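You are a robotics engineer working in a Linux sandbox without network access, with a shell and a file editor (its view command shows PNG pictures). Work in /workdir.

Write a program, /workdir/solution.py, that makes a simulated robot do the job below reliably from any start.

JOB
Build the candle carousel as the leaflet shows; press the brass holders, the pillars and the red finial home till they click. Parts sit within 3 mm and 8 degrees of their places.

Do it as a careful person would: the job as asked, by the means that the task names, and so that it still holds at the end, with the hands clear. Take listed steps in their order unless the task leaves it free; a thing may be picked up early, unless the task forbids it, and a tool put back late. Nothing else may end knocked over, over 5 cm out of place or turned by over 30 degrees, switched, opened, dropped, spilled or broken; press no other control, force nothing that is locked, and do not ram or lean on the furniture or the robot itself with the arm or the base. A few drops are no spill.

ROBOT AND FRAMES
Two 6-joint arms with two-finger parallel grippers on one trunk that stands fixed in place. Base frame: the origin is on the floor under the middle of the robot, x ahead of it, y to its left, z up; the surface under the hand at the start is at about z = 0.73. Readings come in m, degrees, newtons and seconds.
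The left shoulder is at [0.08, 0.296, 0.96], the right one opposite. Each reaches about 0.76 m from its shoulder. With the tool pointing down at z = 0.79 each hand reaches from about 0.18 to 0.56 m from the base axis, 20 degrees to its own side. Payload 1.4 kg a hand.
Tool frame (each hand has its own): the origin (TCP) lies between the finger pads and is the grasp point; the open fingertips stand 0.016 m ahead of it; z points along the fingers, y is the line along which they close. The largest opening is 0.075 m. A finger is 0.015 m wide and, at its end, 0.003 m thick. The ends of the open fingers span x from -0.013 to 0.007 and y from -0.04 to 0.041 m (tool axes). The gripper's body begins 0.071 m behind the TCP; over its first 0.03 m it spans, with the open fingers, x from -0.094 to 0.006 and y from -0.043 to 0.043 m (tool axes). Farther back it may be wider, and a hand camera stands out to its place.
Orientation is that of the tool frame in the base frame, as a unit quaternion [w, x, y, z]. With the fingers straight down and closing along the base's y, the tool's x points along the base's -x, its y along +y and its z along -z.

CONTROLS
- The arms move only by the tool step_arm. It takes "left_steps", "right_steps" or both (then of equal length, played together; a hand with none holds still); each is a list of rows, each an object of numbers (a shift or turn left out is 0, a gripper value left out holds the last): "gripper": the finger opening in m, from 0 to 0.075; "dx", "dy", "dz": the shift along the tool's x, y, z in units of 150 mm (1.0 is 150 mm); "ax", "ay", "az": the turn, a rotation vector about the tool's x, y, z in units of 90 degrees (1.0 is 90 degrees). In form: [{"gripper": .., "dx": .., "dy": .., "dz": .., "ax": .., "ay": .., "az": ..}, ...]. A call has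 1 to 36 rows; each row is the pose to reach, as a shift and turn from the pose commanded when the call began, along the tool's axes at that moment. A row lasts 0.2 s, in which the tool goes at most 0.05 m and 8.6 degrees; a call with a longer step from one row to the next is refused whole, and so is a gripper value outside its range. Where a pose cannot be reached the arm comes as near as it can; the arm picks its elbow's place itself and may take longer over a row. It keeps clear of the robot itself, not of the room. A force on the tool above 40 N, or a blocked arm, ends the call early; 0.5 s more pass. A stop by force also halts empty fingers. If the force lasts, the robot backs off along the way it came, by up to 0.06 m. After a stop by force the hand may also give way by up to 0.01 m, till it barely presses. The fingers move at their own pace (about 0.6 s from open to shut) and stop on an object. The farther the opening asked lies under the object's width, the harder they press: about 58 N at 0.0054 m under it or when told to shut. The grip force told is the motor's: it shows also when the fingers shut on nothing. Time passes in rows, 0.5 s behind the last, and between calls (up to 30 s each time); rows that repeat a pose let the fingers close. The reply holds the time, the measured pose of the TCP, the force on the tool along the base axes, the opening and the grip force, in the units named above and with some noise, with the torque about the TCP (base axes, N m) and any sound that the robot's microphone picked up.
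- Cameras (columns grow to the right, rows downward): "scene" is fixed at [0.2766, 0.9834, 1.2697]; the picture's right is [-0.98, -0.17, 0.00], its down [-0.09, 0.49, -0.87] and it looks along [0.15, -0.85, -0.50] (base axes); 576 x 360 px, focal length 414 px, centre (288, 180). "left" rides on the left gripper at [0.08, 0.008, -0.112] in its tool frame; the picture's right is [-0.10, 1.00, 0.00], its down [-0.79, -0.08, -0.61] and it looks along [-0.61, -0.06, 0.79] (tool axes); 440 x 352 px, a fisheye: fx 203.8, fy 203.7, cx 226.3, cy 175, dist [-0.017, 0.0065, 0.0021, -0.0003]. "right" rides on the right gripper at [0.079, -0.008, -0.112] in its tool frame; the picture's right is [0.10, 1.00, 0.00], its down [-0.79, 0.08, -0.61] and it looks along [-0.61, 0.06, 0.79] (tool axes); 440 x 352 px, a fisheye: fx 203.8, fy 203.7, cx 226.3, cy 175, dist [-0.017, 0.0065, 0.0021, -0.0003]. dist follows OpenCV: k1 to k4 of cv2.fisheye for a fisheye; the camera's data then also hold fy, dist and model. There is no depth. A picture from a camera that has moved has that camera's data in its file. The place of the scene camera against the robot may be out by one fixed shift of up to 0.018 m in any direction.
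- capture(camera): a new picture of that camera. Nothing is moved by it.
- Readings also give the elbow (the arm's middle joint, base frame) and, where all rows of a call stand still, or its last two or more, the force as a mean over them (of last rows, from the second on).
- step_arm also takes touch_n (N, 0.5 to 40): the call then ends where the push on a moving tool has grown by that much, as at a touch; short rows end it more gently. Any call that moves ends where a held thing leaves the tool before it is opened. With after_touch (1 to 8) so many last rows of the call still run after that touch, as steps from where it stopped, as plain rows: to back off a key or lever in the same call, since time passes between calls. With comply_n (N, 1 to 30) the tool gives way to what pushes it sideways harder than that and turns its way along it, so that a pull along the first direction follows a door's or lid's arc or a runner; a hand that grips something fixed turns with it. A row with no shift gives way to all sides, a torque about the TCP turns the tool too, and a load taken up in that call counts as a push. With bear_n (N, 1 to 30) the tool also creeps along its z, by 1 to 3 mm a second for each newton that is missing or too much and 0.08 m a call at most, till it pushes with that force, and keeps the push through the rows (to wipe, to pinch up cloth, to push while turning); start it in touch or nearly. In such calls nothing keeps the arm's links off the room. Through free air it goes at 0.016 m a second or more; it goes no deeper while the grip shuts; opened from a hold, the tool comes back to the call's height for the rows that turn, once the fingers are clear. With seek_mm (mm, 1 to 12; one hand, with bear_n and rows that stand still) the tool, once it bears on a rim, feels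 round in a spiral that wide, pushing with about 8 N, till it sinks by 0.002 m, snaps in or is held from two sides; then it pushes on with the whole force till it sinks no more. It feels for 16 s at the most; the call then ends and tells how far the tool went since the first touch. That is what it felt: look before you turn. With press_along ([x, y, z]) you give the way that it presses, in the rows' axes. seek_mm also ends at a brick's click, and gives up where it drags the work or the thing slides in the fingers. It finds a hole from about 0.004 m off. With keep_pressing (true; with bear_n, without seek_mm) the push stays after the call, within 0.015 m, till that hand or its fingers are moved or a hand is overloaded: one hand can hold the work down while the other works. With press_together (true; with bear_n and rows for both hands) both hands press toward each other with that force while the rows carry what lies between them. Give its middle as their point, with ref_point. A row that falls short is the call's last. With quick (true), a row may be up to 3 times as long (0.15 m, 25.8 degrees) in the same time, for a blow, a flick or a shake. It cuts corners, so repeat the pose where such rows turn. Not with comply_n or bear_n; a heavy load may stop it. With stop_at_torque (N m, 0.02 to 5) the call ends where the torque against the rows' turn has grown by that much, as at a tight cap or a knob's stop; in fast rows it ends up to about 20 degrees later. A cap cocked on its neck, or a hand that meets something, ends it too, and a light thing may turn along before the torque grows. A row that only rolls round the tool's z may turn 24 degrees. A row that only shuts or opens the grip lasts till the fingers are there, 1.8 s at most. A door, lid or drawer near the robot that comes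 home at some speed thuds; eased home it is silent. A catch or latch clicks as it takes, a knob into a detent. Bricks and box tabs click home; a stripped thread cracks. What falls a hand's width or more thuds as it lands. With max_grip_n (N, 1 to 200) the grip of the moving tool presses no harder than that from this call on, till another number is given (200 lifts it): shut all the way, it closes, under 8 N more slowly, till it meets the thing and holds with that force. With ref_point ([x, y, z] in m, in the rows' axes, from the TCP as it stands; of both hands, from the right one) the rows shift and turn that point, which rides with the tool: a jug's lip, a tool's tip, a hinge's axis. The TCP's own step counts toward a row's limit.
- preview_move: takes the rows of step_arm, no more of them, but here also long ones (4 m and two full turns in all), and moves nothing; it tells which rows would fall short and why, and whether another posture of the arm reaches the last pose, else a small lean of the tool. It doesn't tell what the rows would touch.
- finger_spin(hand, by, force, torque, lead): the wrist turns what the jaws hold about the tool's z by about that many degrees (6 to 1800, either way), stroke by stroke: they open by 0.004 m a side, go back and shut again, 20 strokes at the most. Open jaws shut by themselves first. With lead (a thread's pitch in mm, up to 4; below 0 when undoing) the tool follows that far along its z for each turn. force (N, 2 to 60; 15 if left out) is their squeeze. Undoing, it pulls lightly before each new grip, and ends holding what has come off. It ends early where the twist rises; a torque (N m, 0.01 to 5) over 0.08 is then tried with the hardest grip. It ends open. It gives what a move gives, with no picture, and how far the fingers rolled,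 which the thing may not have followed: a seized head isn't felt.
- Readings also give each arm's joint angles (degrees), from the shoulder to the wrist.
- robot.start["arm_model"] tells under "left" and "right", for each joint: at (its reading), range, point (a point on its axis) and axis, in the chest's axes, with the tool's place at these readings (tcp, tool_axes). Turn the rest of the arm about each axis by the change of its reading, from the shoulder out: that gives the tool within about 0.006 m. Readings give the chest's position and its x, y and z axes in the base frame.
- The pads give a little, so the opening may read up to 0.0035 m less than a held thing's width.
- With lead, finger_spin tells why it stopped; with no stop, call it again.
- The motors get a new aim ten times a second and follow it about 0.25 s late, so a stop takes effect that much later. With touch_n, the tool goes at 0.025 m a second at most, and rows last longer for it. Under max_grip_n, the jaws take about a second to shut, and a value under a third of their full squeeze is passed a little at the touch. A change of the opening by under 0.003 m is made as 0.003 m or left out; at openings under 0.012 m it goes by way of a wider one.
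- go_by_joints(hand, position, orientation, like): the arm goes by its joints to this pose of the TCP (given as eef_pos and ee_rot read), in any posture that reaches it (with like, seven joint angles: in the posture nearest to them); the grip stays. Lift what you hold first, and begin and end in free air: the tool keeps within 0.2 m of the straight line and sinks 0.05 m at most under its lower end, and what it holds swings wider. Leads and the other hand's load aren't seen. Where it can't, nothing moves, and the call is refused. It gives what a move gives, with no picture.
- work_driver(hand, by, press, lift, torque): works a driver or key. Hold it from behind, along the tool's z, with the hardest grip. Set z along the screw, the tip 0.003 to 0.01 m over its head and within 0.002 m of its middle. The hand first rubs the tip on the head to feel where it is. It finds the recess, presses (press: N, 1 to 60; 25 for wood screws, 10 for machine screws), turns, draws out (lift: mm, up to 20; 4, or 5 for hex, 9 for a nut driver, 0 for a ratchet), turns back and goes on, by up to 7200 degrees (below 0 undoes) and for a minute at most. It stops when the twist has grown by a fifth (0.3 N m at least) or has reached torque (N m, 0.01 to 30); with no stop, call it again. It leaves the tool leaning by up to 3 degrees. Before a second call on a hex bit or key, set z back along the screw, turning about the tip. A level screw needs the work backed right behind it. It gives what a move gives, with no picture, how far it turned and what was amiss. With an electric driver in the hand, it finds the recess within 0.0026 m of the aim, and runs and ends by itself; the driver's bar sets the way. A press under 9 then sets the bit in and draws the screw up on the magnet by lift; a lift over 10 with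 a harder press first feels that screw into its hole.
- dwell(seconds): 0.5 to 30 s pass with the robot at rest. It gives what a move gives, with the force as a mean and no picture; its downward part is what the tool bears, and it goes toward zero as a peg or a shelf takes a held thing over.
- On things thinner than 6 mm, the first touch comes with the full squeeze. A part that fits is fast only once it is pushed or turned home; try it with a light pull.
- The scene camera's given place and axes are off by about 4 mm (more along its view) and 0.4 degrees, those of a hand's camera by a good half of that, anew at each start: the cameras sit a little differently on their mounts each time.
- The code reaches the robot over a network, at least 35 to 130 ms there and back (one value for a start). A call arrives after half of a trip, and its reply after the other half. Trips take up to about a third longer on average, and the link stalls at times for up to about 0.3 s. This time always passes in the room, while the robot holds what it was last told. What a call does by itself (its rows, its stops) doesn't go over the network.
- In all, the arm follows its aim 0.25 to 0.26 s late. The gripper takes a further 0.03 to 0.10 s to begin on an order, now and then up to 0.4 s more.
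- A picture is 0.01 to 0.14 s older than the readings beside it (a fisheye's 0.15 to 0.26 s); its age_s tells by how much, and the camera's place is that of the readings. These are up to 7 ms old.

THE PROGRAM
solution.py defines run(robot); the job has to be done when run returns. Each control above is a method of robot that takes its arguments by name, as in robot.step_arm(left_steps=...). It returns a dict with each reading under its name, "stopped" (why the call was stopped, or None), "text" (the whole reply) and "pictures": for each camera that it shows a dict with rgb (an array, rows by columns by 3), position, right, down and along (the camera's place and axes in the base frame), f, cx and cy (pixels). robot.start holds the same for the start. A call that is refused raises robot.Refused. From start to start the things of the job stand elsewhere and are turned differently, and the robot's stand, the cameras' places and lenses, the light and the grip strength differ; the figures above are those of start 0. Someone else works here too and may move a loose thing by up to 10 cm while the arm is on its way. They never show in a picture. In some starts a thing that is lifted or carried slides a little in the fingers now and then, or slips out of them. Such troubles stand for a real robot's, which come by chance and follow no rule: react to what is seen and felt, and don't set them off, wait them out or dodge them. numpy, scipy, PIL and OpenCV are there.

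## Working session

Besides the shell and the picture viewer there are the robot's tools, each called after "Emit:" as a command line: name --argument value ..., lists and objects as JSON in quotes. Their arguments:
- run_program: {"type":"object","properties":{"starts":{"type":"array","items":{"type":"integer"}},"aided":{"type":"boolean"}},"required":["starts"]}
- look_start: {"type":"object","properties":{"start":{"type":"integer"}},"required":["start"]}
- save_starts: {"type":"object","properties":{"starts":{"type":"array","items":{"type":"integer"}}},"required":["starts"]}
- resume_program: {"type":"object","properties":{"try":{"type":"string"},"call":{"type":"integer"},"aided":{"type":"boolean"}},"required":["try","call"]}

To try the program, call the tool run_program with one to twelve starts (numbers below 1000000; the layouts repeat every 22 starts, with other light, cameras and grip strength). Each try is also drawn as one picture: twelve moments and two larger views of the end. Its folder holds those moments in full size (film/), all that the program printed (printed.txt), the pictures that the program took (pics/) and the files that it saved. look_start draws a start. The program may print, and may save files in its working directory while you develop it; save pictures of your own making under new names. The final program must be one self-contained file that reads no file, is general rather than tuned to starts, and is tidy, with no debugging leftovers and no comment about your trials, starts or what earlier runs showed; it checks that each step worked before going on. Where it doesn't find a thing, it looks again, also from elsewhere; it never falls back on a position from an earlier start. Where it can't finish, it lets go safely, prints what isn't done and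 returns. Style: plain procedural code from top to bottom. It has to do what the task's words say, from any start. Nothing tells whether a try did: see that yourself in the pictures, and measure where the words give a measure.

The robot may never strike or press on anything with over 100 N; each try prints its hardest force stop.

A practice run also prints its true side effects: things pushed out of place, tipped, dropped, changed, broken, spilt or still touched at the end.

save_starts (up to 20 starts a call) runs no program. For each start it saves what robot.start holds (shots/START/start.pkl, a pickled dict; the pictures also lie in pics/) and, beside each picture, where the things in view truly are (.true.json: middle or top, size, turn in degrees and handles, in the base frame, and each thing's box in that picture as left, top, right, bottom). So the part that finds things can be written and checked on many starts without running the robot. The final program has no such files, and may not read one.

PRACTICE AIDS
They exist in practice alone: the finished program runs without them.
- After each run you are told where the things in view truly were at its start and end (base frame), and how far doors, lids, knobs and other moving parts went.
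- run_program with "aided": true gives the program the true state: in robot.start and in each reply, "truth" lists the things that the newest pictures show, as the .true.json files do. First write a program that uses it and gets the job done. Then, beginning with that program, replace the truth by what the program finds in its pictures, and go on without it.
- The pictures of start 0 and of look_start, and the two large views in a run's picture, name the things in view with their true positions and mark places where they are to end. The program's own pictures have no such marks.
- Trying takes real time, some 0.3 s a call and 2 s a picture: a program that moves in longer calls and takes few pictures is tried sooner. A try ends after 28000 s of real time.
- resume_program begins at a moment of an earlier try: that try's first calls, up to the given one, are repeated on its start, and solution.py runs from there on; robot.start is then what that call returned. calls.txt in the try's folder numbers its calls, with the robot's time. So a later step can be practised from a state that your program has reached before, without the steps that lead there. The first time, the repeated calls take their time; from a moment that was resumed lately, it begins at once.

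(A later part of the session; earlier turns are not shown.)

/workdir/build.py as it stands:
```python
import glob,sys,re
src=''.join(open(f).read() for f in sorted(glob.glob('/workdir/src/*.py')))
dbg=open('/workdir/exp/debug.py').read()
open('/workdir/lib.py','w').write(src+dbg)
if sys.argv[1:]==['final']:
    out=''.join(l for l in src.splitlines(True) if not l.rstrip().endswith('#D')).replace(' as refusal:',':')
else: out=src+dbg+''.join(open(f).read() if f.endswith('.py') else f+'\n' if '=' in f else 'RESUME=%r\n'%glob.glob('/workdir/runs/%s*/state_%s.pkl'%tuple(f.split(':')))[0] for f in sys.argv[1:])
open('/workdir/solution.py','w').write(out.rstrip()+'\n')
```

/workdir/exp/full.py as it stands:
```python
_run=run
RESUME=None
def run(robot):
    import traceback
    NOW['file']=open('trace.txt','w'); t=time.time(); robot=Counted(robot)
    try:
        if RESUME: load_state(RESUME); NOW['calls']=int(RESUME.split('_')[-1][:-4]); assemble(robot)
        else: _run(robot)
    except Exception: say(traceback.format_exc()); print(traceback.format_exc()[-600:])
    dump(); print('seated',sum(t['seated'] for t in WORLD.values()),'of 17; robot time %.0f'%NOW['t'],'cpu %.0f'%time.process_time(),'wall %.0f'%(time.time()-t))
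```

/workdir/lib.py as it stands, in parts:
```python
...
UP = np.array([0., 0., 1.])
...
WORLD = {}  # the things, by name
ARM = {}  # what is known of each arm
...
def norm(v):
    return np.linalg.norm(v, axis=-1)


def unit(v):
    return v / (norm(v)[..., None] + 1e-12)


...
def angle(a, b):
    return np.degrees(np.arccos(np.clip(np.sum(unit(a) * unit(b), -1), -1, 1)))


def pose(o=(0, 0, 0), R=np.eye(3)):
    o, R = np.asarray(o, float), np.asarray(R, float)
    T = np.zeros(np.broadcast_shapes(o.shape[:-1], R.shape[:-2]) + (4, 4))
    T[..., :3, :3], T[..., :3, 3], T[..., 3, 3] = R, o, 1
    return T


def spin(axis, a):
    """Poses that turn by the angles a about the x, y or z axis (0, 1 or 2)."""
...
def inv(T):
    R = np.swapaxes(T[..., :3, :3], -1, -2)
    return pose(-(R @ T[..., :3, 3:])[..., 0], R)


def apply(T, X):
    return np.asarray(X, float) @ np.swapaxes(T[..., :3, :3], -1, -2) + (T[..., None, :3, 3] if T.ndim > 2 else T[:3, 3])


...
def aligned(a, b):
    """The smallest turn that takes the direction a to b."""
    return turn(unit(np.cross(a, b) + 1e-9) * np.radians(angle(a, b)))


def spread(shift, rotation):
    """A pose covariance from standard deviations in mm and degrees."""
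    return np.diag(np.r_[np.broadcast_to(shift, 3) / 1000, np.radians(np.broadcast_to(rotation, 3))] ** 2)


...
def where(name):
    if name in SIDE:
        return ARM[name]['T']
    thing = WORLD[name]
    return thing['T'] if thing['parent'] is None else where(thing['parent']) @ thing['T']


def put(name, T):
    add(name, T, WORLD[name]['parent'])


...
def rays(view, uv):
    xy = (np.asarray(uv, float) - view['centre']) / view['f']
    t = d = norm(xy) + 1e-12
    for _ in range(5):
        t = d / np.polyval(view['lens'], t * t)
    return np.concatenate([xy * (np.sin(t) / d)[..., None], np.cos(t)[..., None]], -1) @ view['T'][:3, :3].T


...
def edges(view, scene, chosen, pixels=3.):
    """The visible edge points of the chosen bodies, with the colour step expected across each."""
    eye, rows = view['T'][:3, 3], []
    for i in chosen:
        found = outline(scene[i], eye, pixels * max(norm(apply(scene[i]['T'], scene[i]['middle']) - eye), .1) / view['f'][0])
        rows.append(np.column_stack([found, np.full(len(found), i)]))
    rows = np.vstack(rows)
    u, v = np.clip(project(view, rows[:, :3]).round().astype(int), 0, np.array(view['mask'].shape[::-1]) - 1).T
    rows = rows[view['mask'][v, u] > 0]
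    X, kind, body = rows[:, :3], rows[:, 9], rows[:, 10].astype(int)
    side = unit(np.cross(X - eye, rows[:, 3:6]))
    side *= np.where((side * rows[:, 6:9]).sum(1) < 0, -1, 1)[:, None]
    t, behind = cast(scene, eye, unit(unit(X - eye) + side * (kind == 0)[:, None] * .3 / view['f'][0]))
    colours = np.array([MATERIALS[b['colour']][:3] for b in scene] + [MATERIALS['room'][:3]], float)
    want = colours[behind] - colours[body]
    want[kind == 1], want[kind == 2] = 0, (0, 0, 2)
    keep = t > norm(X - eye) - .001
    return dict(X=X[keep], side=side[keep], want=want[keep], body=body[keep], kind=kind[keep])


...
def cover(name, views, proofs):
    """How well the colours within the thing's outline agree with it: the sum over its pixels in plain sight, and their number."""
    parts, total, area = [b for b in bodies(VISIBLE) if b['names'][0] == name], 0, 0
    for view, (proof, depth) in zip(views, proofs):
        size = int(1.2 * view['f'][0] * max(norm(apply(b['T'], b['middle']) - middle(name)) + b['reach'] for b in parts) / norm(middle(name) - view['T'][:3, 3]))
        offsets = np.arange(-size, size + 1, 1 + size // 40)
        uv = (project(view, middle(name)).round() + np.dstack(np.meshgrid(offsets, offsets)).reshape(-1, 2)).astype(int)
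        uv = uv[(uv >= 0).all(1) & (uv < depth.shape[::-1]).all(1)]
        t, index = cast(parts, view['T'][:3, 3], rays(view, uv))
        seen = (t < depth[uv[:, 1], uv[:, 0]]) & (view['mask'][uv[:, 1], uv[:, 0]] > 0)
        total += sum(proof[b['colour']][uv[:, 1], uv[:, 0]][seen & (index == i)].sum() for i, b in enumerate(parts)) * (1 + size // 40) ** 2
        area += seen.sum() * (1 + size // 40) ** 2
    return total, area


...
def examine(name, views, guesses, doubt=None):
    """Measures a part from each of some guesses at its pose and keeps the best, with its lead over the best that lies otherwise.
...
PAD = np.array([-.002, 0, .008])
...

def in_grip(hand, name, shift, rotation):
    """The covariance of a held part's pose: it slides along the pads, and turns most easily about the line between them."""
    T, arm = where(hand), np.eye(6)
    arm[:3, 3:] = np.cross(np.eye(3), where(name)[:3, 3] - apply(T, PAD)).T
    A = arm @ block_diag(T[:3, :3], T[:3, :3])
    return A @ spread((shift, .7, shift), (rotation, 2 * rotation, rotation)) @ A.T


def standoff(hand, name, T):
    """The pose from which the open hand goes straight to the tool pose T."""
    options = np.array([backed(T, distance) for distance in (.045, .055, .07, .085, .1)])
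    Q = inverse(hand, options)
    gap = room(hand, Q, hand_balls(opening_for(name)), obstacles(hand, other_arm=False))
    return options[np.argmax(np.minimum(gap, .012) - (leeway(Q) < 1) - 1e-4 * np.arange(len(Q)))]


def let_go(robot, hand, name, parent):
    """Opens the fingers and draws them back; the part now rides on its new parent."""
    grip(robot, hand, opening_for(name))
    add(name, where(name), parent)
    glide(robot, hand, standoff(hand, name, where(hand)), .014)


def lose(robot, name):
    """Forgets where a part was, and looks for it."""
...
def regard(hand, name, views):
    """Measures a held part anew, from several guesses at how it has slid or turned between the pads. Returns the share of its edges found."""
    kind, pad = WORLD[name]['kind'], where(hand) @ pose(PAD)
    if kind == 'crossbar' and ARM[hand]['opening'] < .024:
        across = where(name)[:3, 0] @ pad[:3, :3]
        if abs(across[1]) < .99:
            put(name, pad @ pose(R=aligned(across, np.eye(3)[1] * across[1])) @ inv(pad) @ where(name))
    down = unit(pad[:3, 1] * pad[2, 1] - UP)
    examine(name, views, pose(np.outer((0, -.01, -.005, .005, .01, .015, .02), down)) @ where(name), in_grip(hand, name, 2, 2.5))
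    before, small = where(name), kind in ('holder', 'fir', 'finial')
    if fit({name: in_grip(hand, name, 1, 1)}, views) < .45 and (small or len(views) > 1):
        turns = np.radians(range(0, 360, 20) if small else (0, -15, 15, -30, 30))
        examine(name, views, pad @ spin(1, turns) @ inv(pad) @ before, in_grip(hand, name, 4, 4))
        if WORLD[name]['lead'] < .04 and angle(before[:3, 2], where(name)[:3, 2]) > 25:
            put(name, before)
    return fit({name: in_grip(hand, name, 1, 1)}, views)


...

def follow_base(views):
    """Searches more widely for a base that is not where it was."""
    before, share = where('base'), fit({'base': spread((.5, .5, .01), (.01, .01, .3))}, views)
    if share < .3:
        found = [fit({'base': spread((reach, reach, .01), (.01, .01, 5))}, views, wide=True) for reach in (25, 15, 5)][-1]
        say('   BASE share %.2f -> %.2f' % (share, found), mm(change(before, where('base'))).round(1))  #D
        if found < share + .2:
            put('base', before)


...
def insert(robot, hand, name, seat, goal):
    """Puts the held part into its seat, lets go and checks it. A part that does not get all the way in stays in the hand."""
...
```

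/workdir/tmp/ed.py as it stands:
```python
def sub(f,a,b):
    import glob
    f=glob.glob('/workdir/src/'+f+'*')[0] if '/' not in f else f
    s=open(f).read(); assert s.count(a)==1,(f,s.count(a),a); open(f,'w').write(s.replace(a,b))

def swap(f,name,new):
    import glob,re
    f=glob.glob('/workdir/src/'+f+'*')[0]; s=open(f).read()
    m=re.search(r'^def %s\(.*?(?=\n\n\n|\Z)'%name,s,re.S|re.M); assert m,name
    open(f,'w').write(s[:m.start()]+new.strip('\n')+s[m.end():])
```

```bash
cd /workdir && python - <<'EOF'
import sys; sys.path.insert(0,'tmp')
from ed import *
sub('30',"""    rows = rows[view['mask'][v, u] > 0]
""","""    broadside = np.minimum(2 * norm(np.cross(unit(rows[:, :3] - eye), rows[:, 3:6])), 1)
    rows = rows[(view['mask'][v, u] > 0) & (np.cumsum(broadside) % 1 < broadside)]
""")
sub('30','''"""The visible edge points of the chosen bodies, with the colour step expected across each."""''','''"""The visible edge points of the chosen bodies, fewer on edges seen end on, with the colour step expected across each."""''')
sub('72',"""        seen = (t < depth[uv[:, 1], uv[:, 0]]) & (view['mask'][uv[:, 1], uv[:, 0]] > 0)
""","""        seen = (t < depth[uv[:, 1], uv[:, 0]]) & (view['mask'][uv[:, 1], uv[:, 0]] > 0)
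        if WORLD[name]['kind'] == 'crossbar':
            grazing = np.abs(rays(view, uv) @ where(name)[:3, 2]) < .3
            seen &= ~grazing | (apply(inv(where(name)), view['T'][:3, 3] + rays(view, uv) * np.minimum(t, 9)[:, None])[:, 2] < .0102)
""")
swap('85','in_grip','''def in_grip(hand, name, shift, rotation):
    """The covariance of a held part's pose: it slides along the pads, and turns most easily about the line between them."""
    R, arm, turns = where(hand)[:3, :3], np.eye(6), (rotation, 2 * rotation, rotation)
    arm[:3, 3:] = np.cross(np.eye(3), where(name)[:3, 3] - apply(where(hand), PAD)).T
    if WORLD[name]['kind'] == 'crossbar':
        along = unit(np.cross(R[:, 1], np.cross(where(name)[:3, 1], R[:, 1])))
        R, turns = np.column_stack([along, R[:, 1], np.cross(along, R[:, 1])]), (1 if flat(hand) else rotation, 2 * rotation, .7)
    A = arm @ block_diag(R, R)
    return A @ spread((shift, .7, shift), turns) @ A.T


def flat(hand):
    """Whether the pads lie flat on the crossbar's sides."""
    return ARM[hand]['opening'] < .024


def true_up(hand, name):
    """Sets a crossbar that is measured askew between the pads square to them."""
    pad = where(hand) @ pose(PAD)
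    R = (inv(pad) @ where(name))[:3, :3]
    axis, square = (R[:, 0], R[:, 0] * [0, 1, 0]) if flat(hand) else (R[:, 1], R[:, 1] * [1, 0, 1])
    if WORLD[name]['kind'] == 'crossbar' and angle(axis, square) > 2.5:
        put(name, pad @ pose(R=aligned(axis, square)) @ inv(pad) @ where(name))
''')
sub('85',"""    if kind == 'crossbar' and ARM[hand]['opening'] < .024:
        across = where(name)[:3, 0] @ pad[:3, :3]
        if abs(across[1]) < .99:
            put(name, pad @ pose(R=aligned(across, np.eye(3)[1] * across[1])) @ inv(pad) @ where(name))
    down = unit(pad[:3, 1] * pad[2, 1] - UP)
    examine(name, views, pose(np.outer((0, -.01, -.005, .005, .01, .015, .02), down)) @ where(name), in_grip(hand, name, 2, 2.5))
""","""    true_up(hand, name)
    slides = pose(np.outer((0, -.01, -.005, .005, .01, .015, .02), unit(pad[:3, 1] * pad[2, 1] - UP)))
    tips = pad @ spin(1, np.radians([-6, 6] if kind == 'crossbar' and len(views) > 1 else [])) @ inv(pad)
    examine(name, views, np.vstack([slides, tips]) @ where(name), in_grip(hand, name, 2, 2.5))
""")
sub('85',"""        follow_base(views)
    free = {""","""        follow_base(views)
    true_up(hand, name)
    free = {""")
EOF
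python build.py exp/full.py; time python tmp/b1.py 030_start75 030_start82 030_start66 030_start70 030_start74 030_start78
```

```text
030_start75 held 0.78 moved [ 0.1  6.7 -0. ] (was [0.1 6.8 0.2]) | 0.46 z83.3 p0.5 y0.0 | 0.46 z71.2 p0.6 y0.0 | 0.57 z57.6 p0.5 y0.1 | 0.65 z-25.4 p0.3 y0.3 | 0.53 z48.9 p0.4 y0.2
030_start82 held 0.81 moved [ 0.8  3.2 -0.8] (was [ 0.8  8.  -1. ]) | 0.85 z75.0 p3.1 y0.0 | 0.75 z58.7 p3.1 y-0.3 | 0.75 z33.5 p3.1 y-0.6 | 0.78 z19.9 p3.2 y-0.9 | 0.81 z16.5 p3.2 y-1.1
030_start66 held 0.61 moved [-0.2 -0.7 -0.1] (was [-0.4 -0.8 -0.2]) | 0.60 z84.7 p-0.6 y0.2 | 0.66 z60.7 p-0.6 y0.2 | 0.63 z51.2 p-0.7 y0.2 | 0.68 z28.4 p-0.8 y0.2 | 0.64 z18.3 p-0.8 y0.2
030_start70 held 0.67 moved [0.  0.1 0.5] (was [-0.   0.1  0.6]) | 0.70 z77.6 p0.1 y-0.3 | 0.71 z58.4 p0.2 y-0.3 | 0.69 z48.0 p0.1 y-0.4 | 0.69 z20.2 p0.2 y-0.2 | 0.74 z15.5 p-0.0 y-0.3
030_start74 held 0.72 moved [0.9 0.5 0. ] (was [ 1.1  0.5 -0.1]) | 0.68 z79.6 p0.5 y-0.5 | 0.70 z64.6 p0.5 y-0.6 | 0.64 z42.3 p0.5 y-0.6 | 0.66 z21.4 p0.7 y-0.6 | 0.65 z15.0 p0.4 y-0.3
030_start78 held 0.42 moved [-0.5 -0.9  0.6] (was [-3.7 11.6 -5. ]) | 0.76 z97.8 p-0.1 y-0.5 | 0.74 z61.1 p0.1 y-0.2 | 0.68 z39.5 p0.3 y0.0 | 0.69 z19.0 p0.2 y-0.1 | 0.67 z15.3 p0.0 y-0.2
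real	0m36.086s
user	1m1.409s
sys	0m0.551s
```

View /workdir/tmp/a.png

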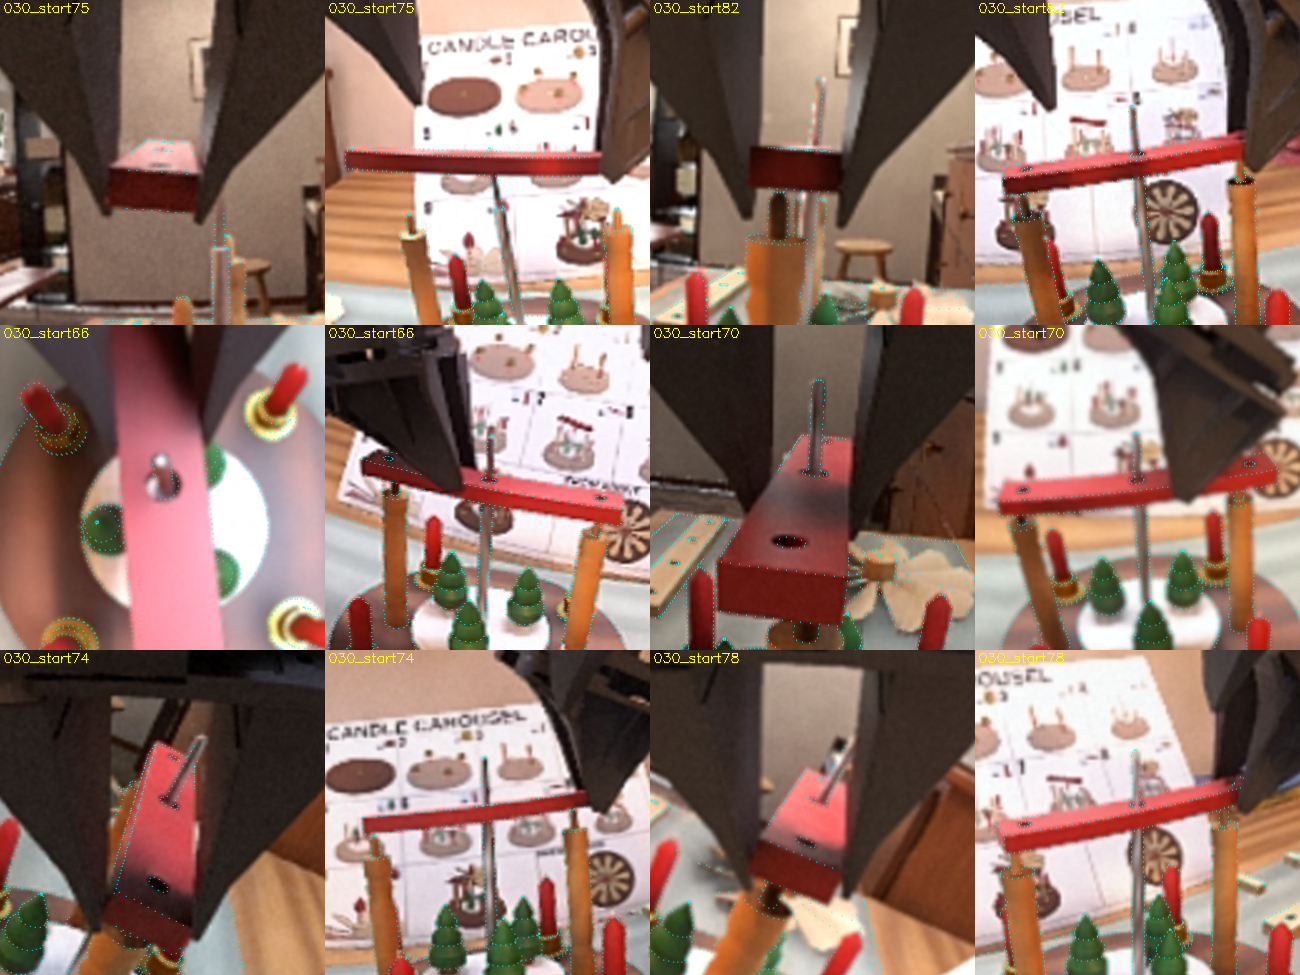

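```bash
cd /workdir && wc -l src/* && cat src/10_math* src/20_model*
```

```text
   154 src/10_math.py
   105 src/20_model.py
   309 src/30_vision.py
   163 src/40_space.py
   313 src/50_arm.py
    40 src/60_watch.py
   111 src/70_find.py
   262 src/72_seek.py
   145 src/80_plan.py
   470 src/85_handle.py
    58 src/87_turn.py
   127 src/90_run.py
  2257 total
"""Builds the candle carousel from its kit with two soft arms and their hand cameras.

Every picture is matched against a model of the kit, which tells where the camera, and so the hand, truly is.
Parts are found by colour and measured by their edges. Lengths are in metres unless a table says mm.
"""
import functools
import itertools

import cv2
import numpy as np
from scipy.linalg import block_diag
from scipy.spatial.transform import Rotation

# ---------------------------------------------------------------- poses

UP = np.array([0., 0., 1.])
RNG = np.random.default_rng(0)
WORLD = {}  # the things, by name
ARM = {}  # what is known of each arm
SOUNDS = []  # what the microphone picked up
TRIED = {}  # for each part, the tool poses with which it could not be taken


def norm(v):
    return np.linalg.norm(v, axis=-1)


def unit(v):
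    return v / (norm(v)[..., None] + 1e-12)


def turn(v):
    return Rotation.from_rotvec(v).as_matrix()


def rotvec(R):
    return Rotation.from_matrix(R).as_rotvec()


def angle(a, b):
    return np.degrees(np.arccos(np.clip(np.sum(unit(a) * unit(b), -1), -1, 1)))


def pose(o=(0, 0, 0), R=np.eye(3)):
    o, R = np.asarray(o, float), np.asarray(R, float)
    T = np.zeros(np.broadcast_shapes(o.shape[:-1], R.shape[:-2]) + (4, 4))
    T[..., :3, :3], T[..., :3, 3], T[..., 3, 3] = R, o, 1
    return T


def spin(axis, a):
    """Poses that turn by the angles a about the x, y or z axis (0, 1 or 2)."""
    a = np.asarray(a, float)
    i, j = (axis + 1) % 3, (axis + 2) % 3
    T = pose(np.zeros(a.shape + (3,)))
    T[..., i, i] = T[..., j, j] = np.cos(a)
    T[..., j, i], T[..., i, j] = np.sin(a), -np.sin(a)
    return T


def inv(T):
    R = np.swapaxes(T[..., :3, :3], -1, -2)
    return pose(-(R @ T[..., :3, 3:])[..., 0], R)


def apply(T, X):
    return np.asarray(X, float) @ np.swapaxes(T[..., :3, :3], -1, -2) + (T[..., None, :3, 3] if T.ndim > 2 else T[:3, 3])


def moved(T, x):
    """T shifted by x[:3] and turned by x[3:] about its own origin, in world axes."""
    return pose(T[:3, 3] + x[:3], turn(x[3:]) @ T[:3, :3])


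def change(T0, T1):
    return np.r_[T1[:3, 3] - T0[:3, 3], rotvec(T1[:3, :3] @ T0[:3, :3].T)]


def aligned(a, b):
    """The smallest turn that takes the direction a to b."""
    return turn(unit(np.cross(a, b) + 1e-9) * np.radians(angle(a, b)))


def spread(shift, rotation):
    """A pose covariance from standard deviations in mm and degrees."""
    return np.diag(np.r_[np.broadcast_to(shift, 3) / 1000, np.radians(np.broadcast_to(rotation, 3))] ** 2)


# ---------------------------------------------------------------- arm kinematics

SIDE = {'left': 1, 'right': -1}
OTHER = {'left': 'right', 'right': 'left'}
SHOULDER = {hand: np.array([.06, .3 * side, .96]) for hand, side in SIDE.items()}
LOW = np.radians([-120, -80, 30, -85, -84, -114])
HIGH = np.radians([120, 112, 165, 85, 84, 114])
LINKS = [(0, 0, 0), (.02, 0, 0), (0, 0, .264), (-.06, 0, .245), (0, 0, .074), (0, 0, 0)]
AXES = [2, 1, 1, 1, 0, 2]
TCP = np.array([.044, 0, .1663])


def shoulder(hand):
    return SHOULDER[hand] + ARM[hand]['error'][6:9]


def chain(hand, q):
    """The frames of the six joints and of the tool."""
    T, frames = pose(shoulder(hand)), []
    for j in range(6):
        T = T @ pose(LINKS[j]) @ spin(AXES[j], q[..., j])
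        frames.append(T)
    return frames + [T @ pose(TCP)]


def forward(hand, q):
    return chain(hand, q)[-1]


def jacobian(hand, q, point):
    frames = chain(hand, q)
    axes = np.array([T[:3, a] for T, a in zip(frames, AXES)])
    return np.vstack([np.cross(axes, point - np.array([T[:3, 3] for T in frames[:6]])).T, axes.T])


def inverse(hand, T):
    """Joint angles for tool poses; where the arm is too short, its elbow is straight and beyond the limit."""
    w = T[..., :3, 3] - T[..., :3, :3] @ TCP - shoulder(hand)
    q1 = np.arctan2(w[..., 1], w[..., 0])
    M = spin(2, -q1) @ T
    pitch = np.arctan2(-M[..., 2, 2], M[..., 0, 2]) + np.pi / 2
    x = np.hypot(w[..., 0], w[..., 1]) - .02 - .074 * np.sin(pitch)
    z = w[..., 2] - .074 * np.cos(pitch)
    upper, lower = .264, np.hypot(.06, .245)
    c = (x * x + z * z - upper ** 2 - lower ** 2) / (2 * upper * lower)
    bend = np.arccos(np.clip(c, -1, 1))
    q2 = np.arctan2(x, z) - np.arctan2(lower * np.sin(bend), upper + lower * np.cos(bend))
    q3 = bend + np.arctan2(.06, .245)
    q5 = np.arcsin(np.clip(-M[..., 1, 2], -1, 1))
    return np.stack([q1, q2, q3, pitch - q2 - q3, q5, np.arctan2(M[..., 1, 0], M[..., 1, 1])], -1)


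def leeway(q):
    """Degrees to the nearest joint limit."""
    return np.degrees(np.minimum(q - LOW, HIGH - q).min(-1))


def pointing(point, yaw, tilt):
    """The tool pose whose fingers lean `tilt` degrees from straight down toward the bearing `yaw`."""
    return pose(point) @ spin(2, np.radians(yaw)) @ spin(1, np.radians(180 - np.asarray(tilt)))


def bearing(hand, point):
    return np.degrees(np.arctan2(point[1] - shoulder(hand)[1], point[0] - shoulder(hand)[0]))


# ---------------------------------------------------------------- the kit (mm)

# log(red / green), log(green / blue) and log brightness of each material against the mat, and how much its hue, warmth and brightness vary
MATERIALS = {'mat': (0, 0, 0, .015, .05, .25), 'table': (.34, .26, -.3, .035, .09, .3), 'base': (.3, .06, -.3, .02, .06, .2),
             'rack': (.14, .17, .05, .022, .06, .3), 'wood': (.44, .52, -.55, .03, .09, .25), 'brass': (.3, .72, -.6, .075, .1, .42),
             'red': (1.15, .15, -.9, .1, .13, .36), 'green': (-.39, .59, -1, .09, .09, .25), 'white': (.06, -.01, .1, .022, .04, .3),
             'steel': (.17, .06, -.3, .018, .05, .25), 'room': (.3, .2, -.9, .1, .2, .6)}


def lathe(colour, profile, at=(0, 0, 0), holes=(), role='seen'):
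    """A turned body from its (radius, height) profile; holes are (x, y, z, radius), and those at z = 0 face down."""
    P = np.array(profile, float) / 1000
    solids = [(max(a[0], b[0]), a[1], b[1]) for a, b in zip(P[:-1], P[1:]) if b[1] > a[1] + .001]
    return dict(colour=colour, profile=P, T=pose(np.array(at) / 1000), holes=np.reshape(holes, (-1, 4)) / 1000, role=role, solids=solids,
                middle=UP * (P[:, 1].min() + P[:, 1].max()) / 2, reach=np.hypot(P[:, 0].max(), np.ptp(P[:, 1]) / 2))


def block(colour, size, at=(0, 0, 0), holes=(), role='seen'):
    """A box that stands on the point `at`."""
    size = np.array(size) / 1000
    return dict(colour=colour, size=size, T=pose(np.array(at) / 1000), holes=np.reshape(holes, (-1, 4)) / 1000, role=role,
                middle=UP * size[2] / 2, reach=norm(size) / 2)


def plate(colour, half, T):
    """A flat convex blade from the corners on its y > 0 side."""
    corners = np.array([(x, -y, 0) for x, y in half] + [(x, y, 0) for x, y in half[::-1]]) / 1000
    return dict(colour=colour, corners=corners, T=T, holes=(), role='thin', middle=corners.mean(0), reach=norm(corners - corners.mean(0)).max())


def disc(radius, low, high):
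    return [(0, low), (radius, low), (radius, high), (0, high)]


MAT = .742
TABLE = .73
HOLDER_HOLES = [(61, 61), (61, -61), (-61, 61), (-61, -61)]
PILLAR_HOLES = [(0, 66), (0, -66)]
FIR_HOLES = [(31 * np.cos(a), 31 * np.sin(a)) for a in np.radians([60, 180, 300])]
SHAPES = {
    'kit': [block('mat', (340, 800, 12), (-20, 0, -12)),
            block('table', (800, 1100, 30), (165, -105, -42), role='backdrop'),
            block('room', (400, 1100, 70), (375, -105, -12), role='solid'),
            block('room', (400, 1100, 330), (405, -105, -12), role='solid'),
            block('room', (1600, 200, 1000), (-200, -685, -100), role='solid'),
            block('room', (1600, 1600, 100), (-200, 0, 620), role='solid'),
            block('rack', (30, 220, 12), (-135, 260, 0), [(0, y, 12, 4.7) for y in (-90, -30, 30, 90)]),
            block('rack', (30, 160, 12), (-70, -230, 0), [(0, y, 12, 3.25) for y in (-60, 0, 60)]),
            block('rack', (30, 220, 15.6), (-145, -260, 0), [(0, y, 15.6, 7.7) for y in (-90, -30, 30, 90)]),
            block('rack', (30, 105, 14), (25, -197.5, 0), [(0, y, 14, 4.7) for y in (-32.5, 32.5)]),
            block('rack', (60, 60, 28), (25, -330, 0), [(0, 0, 28, 4.7)]),
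            block('rack', (40, 12, 12), (118, -200, 0)),
            block('rack', (40, 12, 12), (118, -280, 0))],
    'base': [lathe('base', disc(107.6, 2.6, 20), holes=[(x, y, 20, 4.4) for x, y in HOLDER_HOLES + PILLAR_HOLES]),
             lathe('brass', disc(9.9, 20.4, 29.3), holes=[(0, 0, 29.3, 4.5)])],
    'holder': [lathe('brass', [(0, 0), (2.6, 0), (3.8, 1.7), (3.8, 10.6), (15, 10.6), (15, 13), (10.8, 13), (10.8, 28), (0, 28)], holes=[(0, 0, 28, 8)])],
    'pillar': [lathe('wood', [(0, 0), (2.3, 0), (3.9, 1.7), (3.9, 11), (9, 11), (9, 25), (7.6, 29.5), (9, 34), (7.6, 39.5), (8.5, 44), (8.5, 94),
                              (7.6, 99), (9, 104), (7.6, 109), (9, 113), (9, 126), (2.9, 126), (2.9, 136.5), (1.5, 140), (0, 140)])],
    'turntable': [lathe('white', disc(48.2, 26.6, 34), holes=[(x, y, 34, 3) for x, y in FIR_HOLES]),
                  lathe('steel', [(0, 0), (.8, 0), (3.9, 4.5), (3.9, 30), (3.5, 30), (3.5, 146), (2, 146), (2, 184.5), (1, 186), (0, 186)])],
    'fir': [lathe('green', [(0, 16), (13, 16), (13, 25), (8.3, 32), (10.5, 32), (10.5, 37), (6, 45), (7.3, 45), (7.3, 47.5), (.6, 60), (0, 60)]),
            lathe('wood', [(0, 0), (1.2, 0), (2.5, 1.5), (2.5, 7), (6.5, 7), (6.5, 16), (0, 16)])],
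    'candle': [lathe('red', [(0, 0), (7, 0), (7, 57.7), (1.8, 65), (0, 65)])],
    'crossbar': [block('red', (24, 160, 10.3), holes=[(0, -66, 10.3, 3.1), (0, 0, 10.3, 4.1), (0, 66, 10.3, 3.1)])],
    'fan': [lathe('wood', disc(15, 0, 31), holes=[(0, 0, 31, 2.45), (0, 0, 0, 2.45)]), lathe('rack', disc(93, 4, 14.5), role='solid')]
    + [plate('rack', [(14, 4.6), (81.1, 17.1), (93, 10.2)], spin(2, a) @ pose(UP * .011) @ spin(0, .422)) for a in np.radians(range(0, 360, 36))],
    'finial': [lathe('red', [(0, 0), (9.8, 0), (9.8, 13), (5.1, 19.2), (.7, 30), (0, 30)], holes=[(0, 0, 0, 2.3)])],
}


def add(name, T, parent=None):
    """Enters a thing, or its new pose T; it rides on its parent, which is a thing or a hand."""
    thing = WORLD.setdefault(name, dict(kind=name.split()[0], views=[], lead=1, boldness=0, presses=0, share=1, roll=0, seat=None, seated=False))
    thing.update(T=T if parent is None else inv(where(parent)) @ T, parent=parent)


def where(name):
    if name in SIDE:
        return ARM[name]['T']
    thing = WORLD[name]
    return thing['T'] if thing['parent'] is None else where(thing['parent']) @ thing['T']


def put(name, T):
    add(name, T, WORLD[name]['parent'])


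def seated(name):
    return name in WORLD and WORLD[name]['seated']


def family(name):
    """The thing and all that it rides on."""
    return [name] + (family(WORLD[name]['parent']) if name in WORLD and WORLD[name]['parent'] else [])


def bodies(roles, without=()):
    found = []
    for name, thing in WORLD.items():
        T, names = where(name), family(name)
        if not set(names) & set(without):
            found += [dict(b, T=T @ b['T'], names=names) for b in SHAPES[thing['kind']] if b['role'] in roles]
    return found
```

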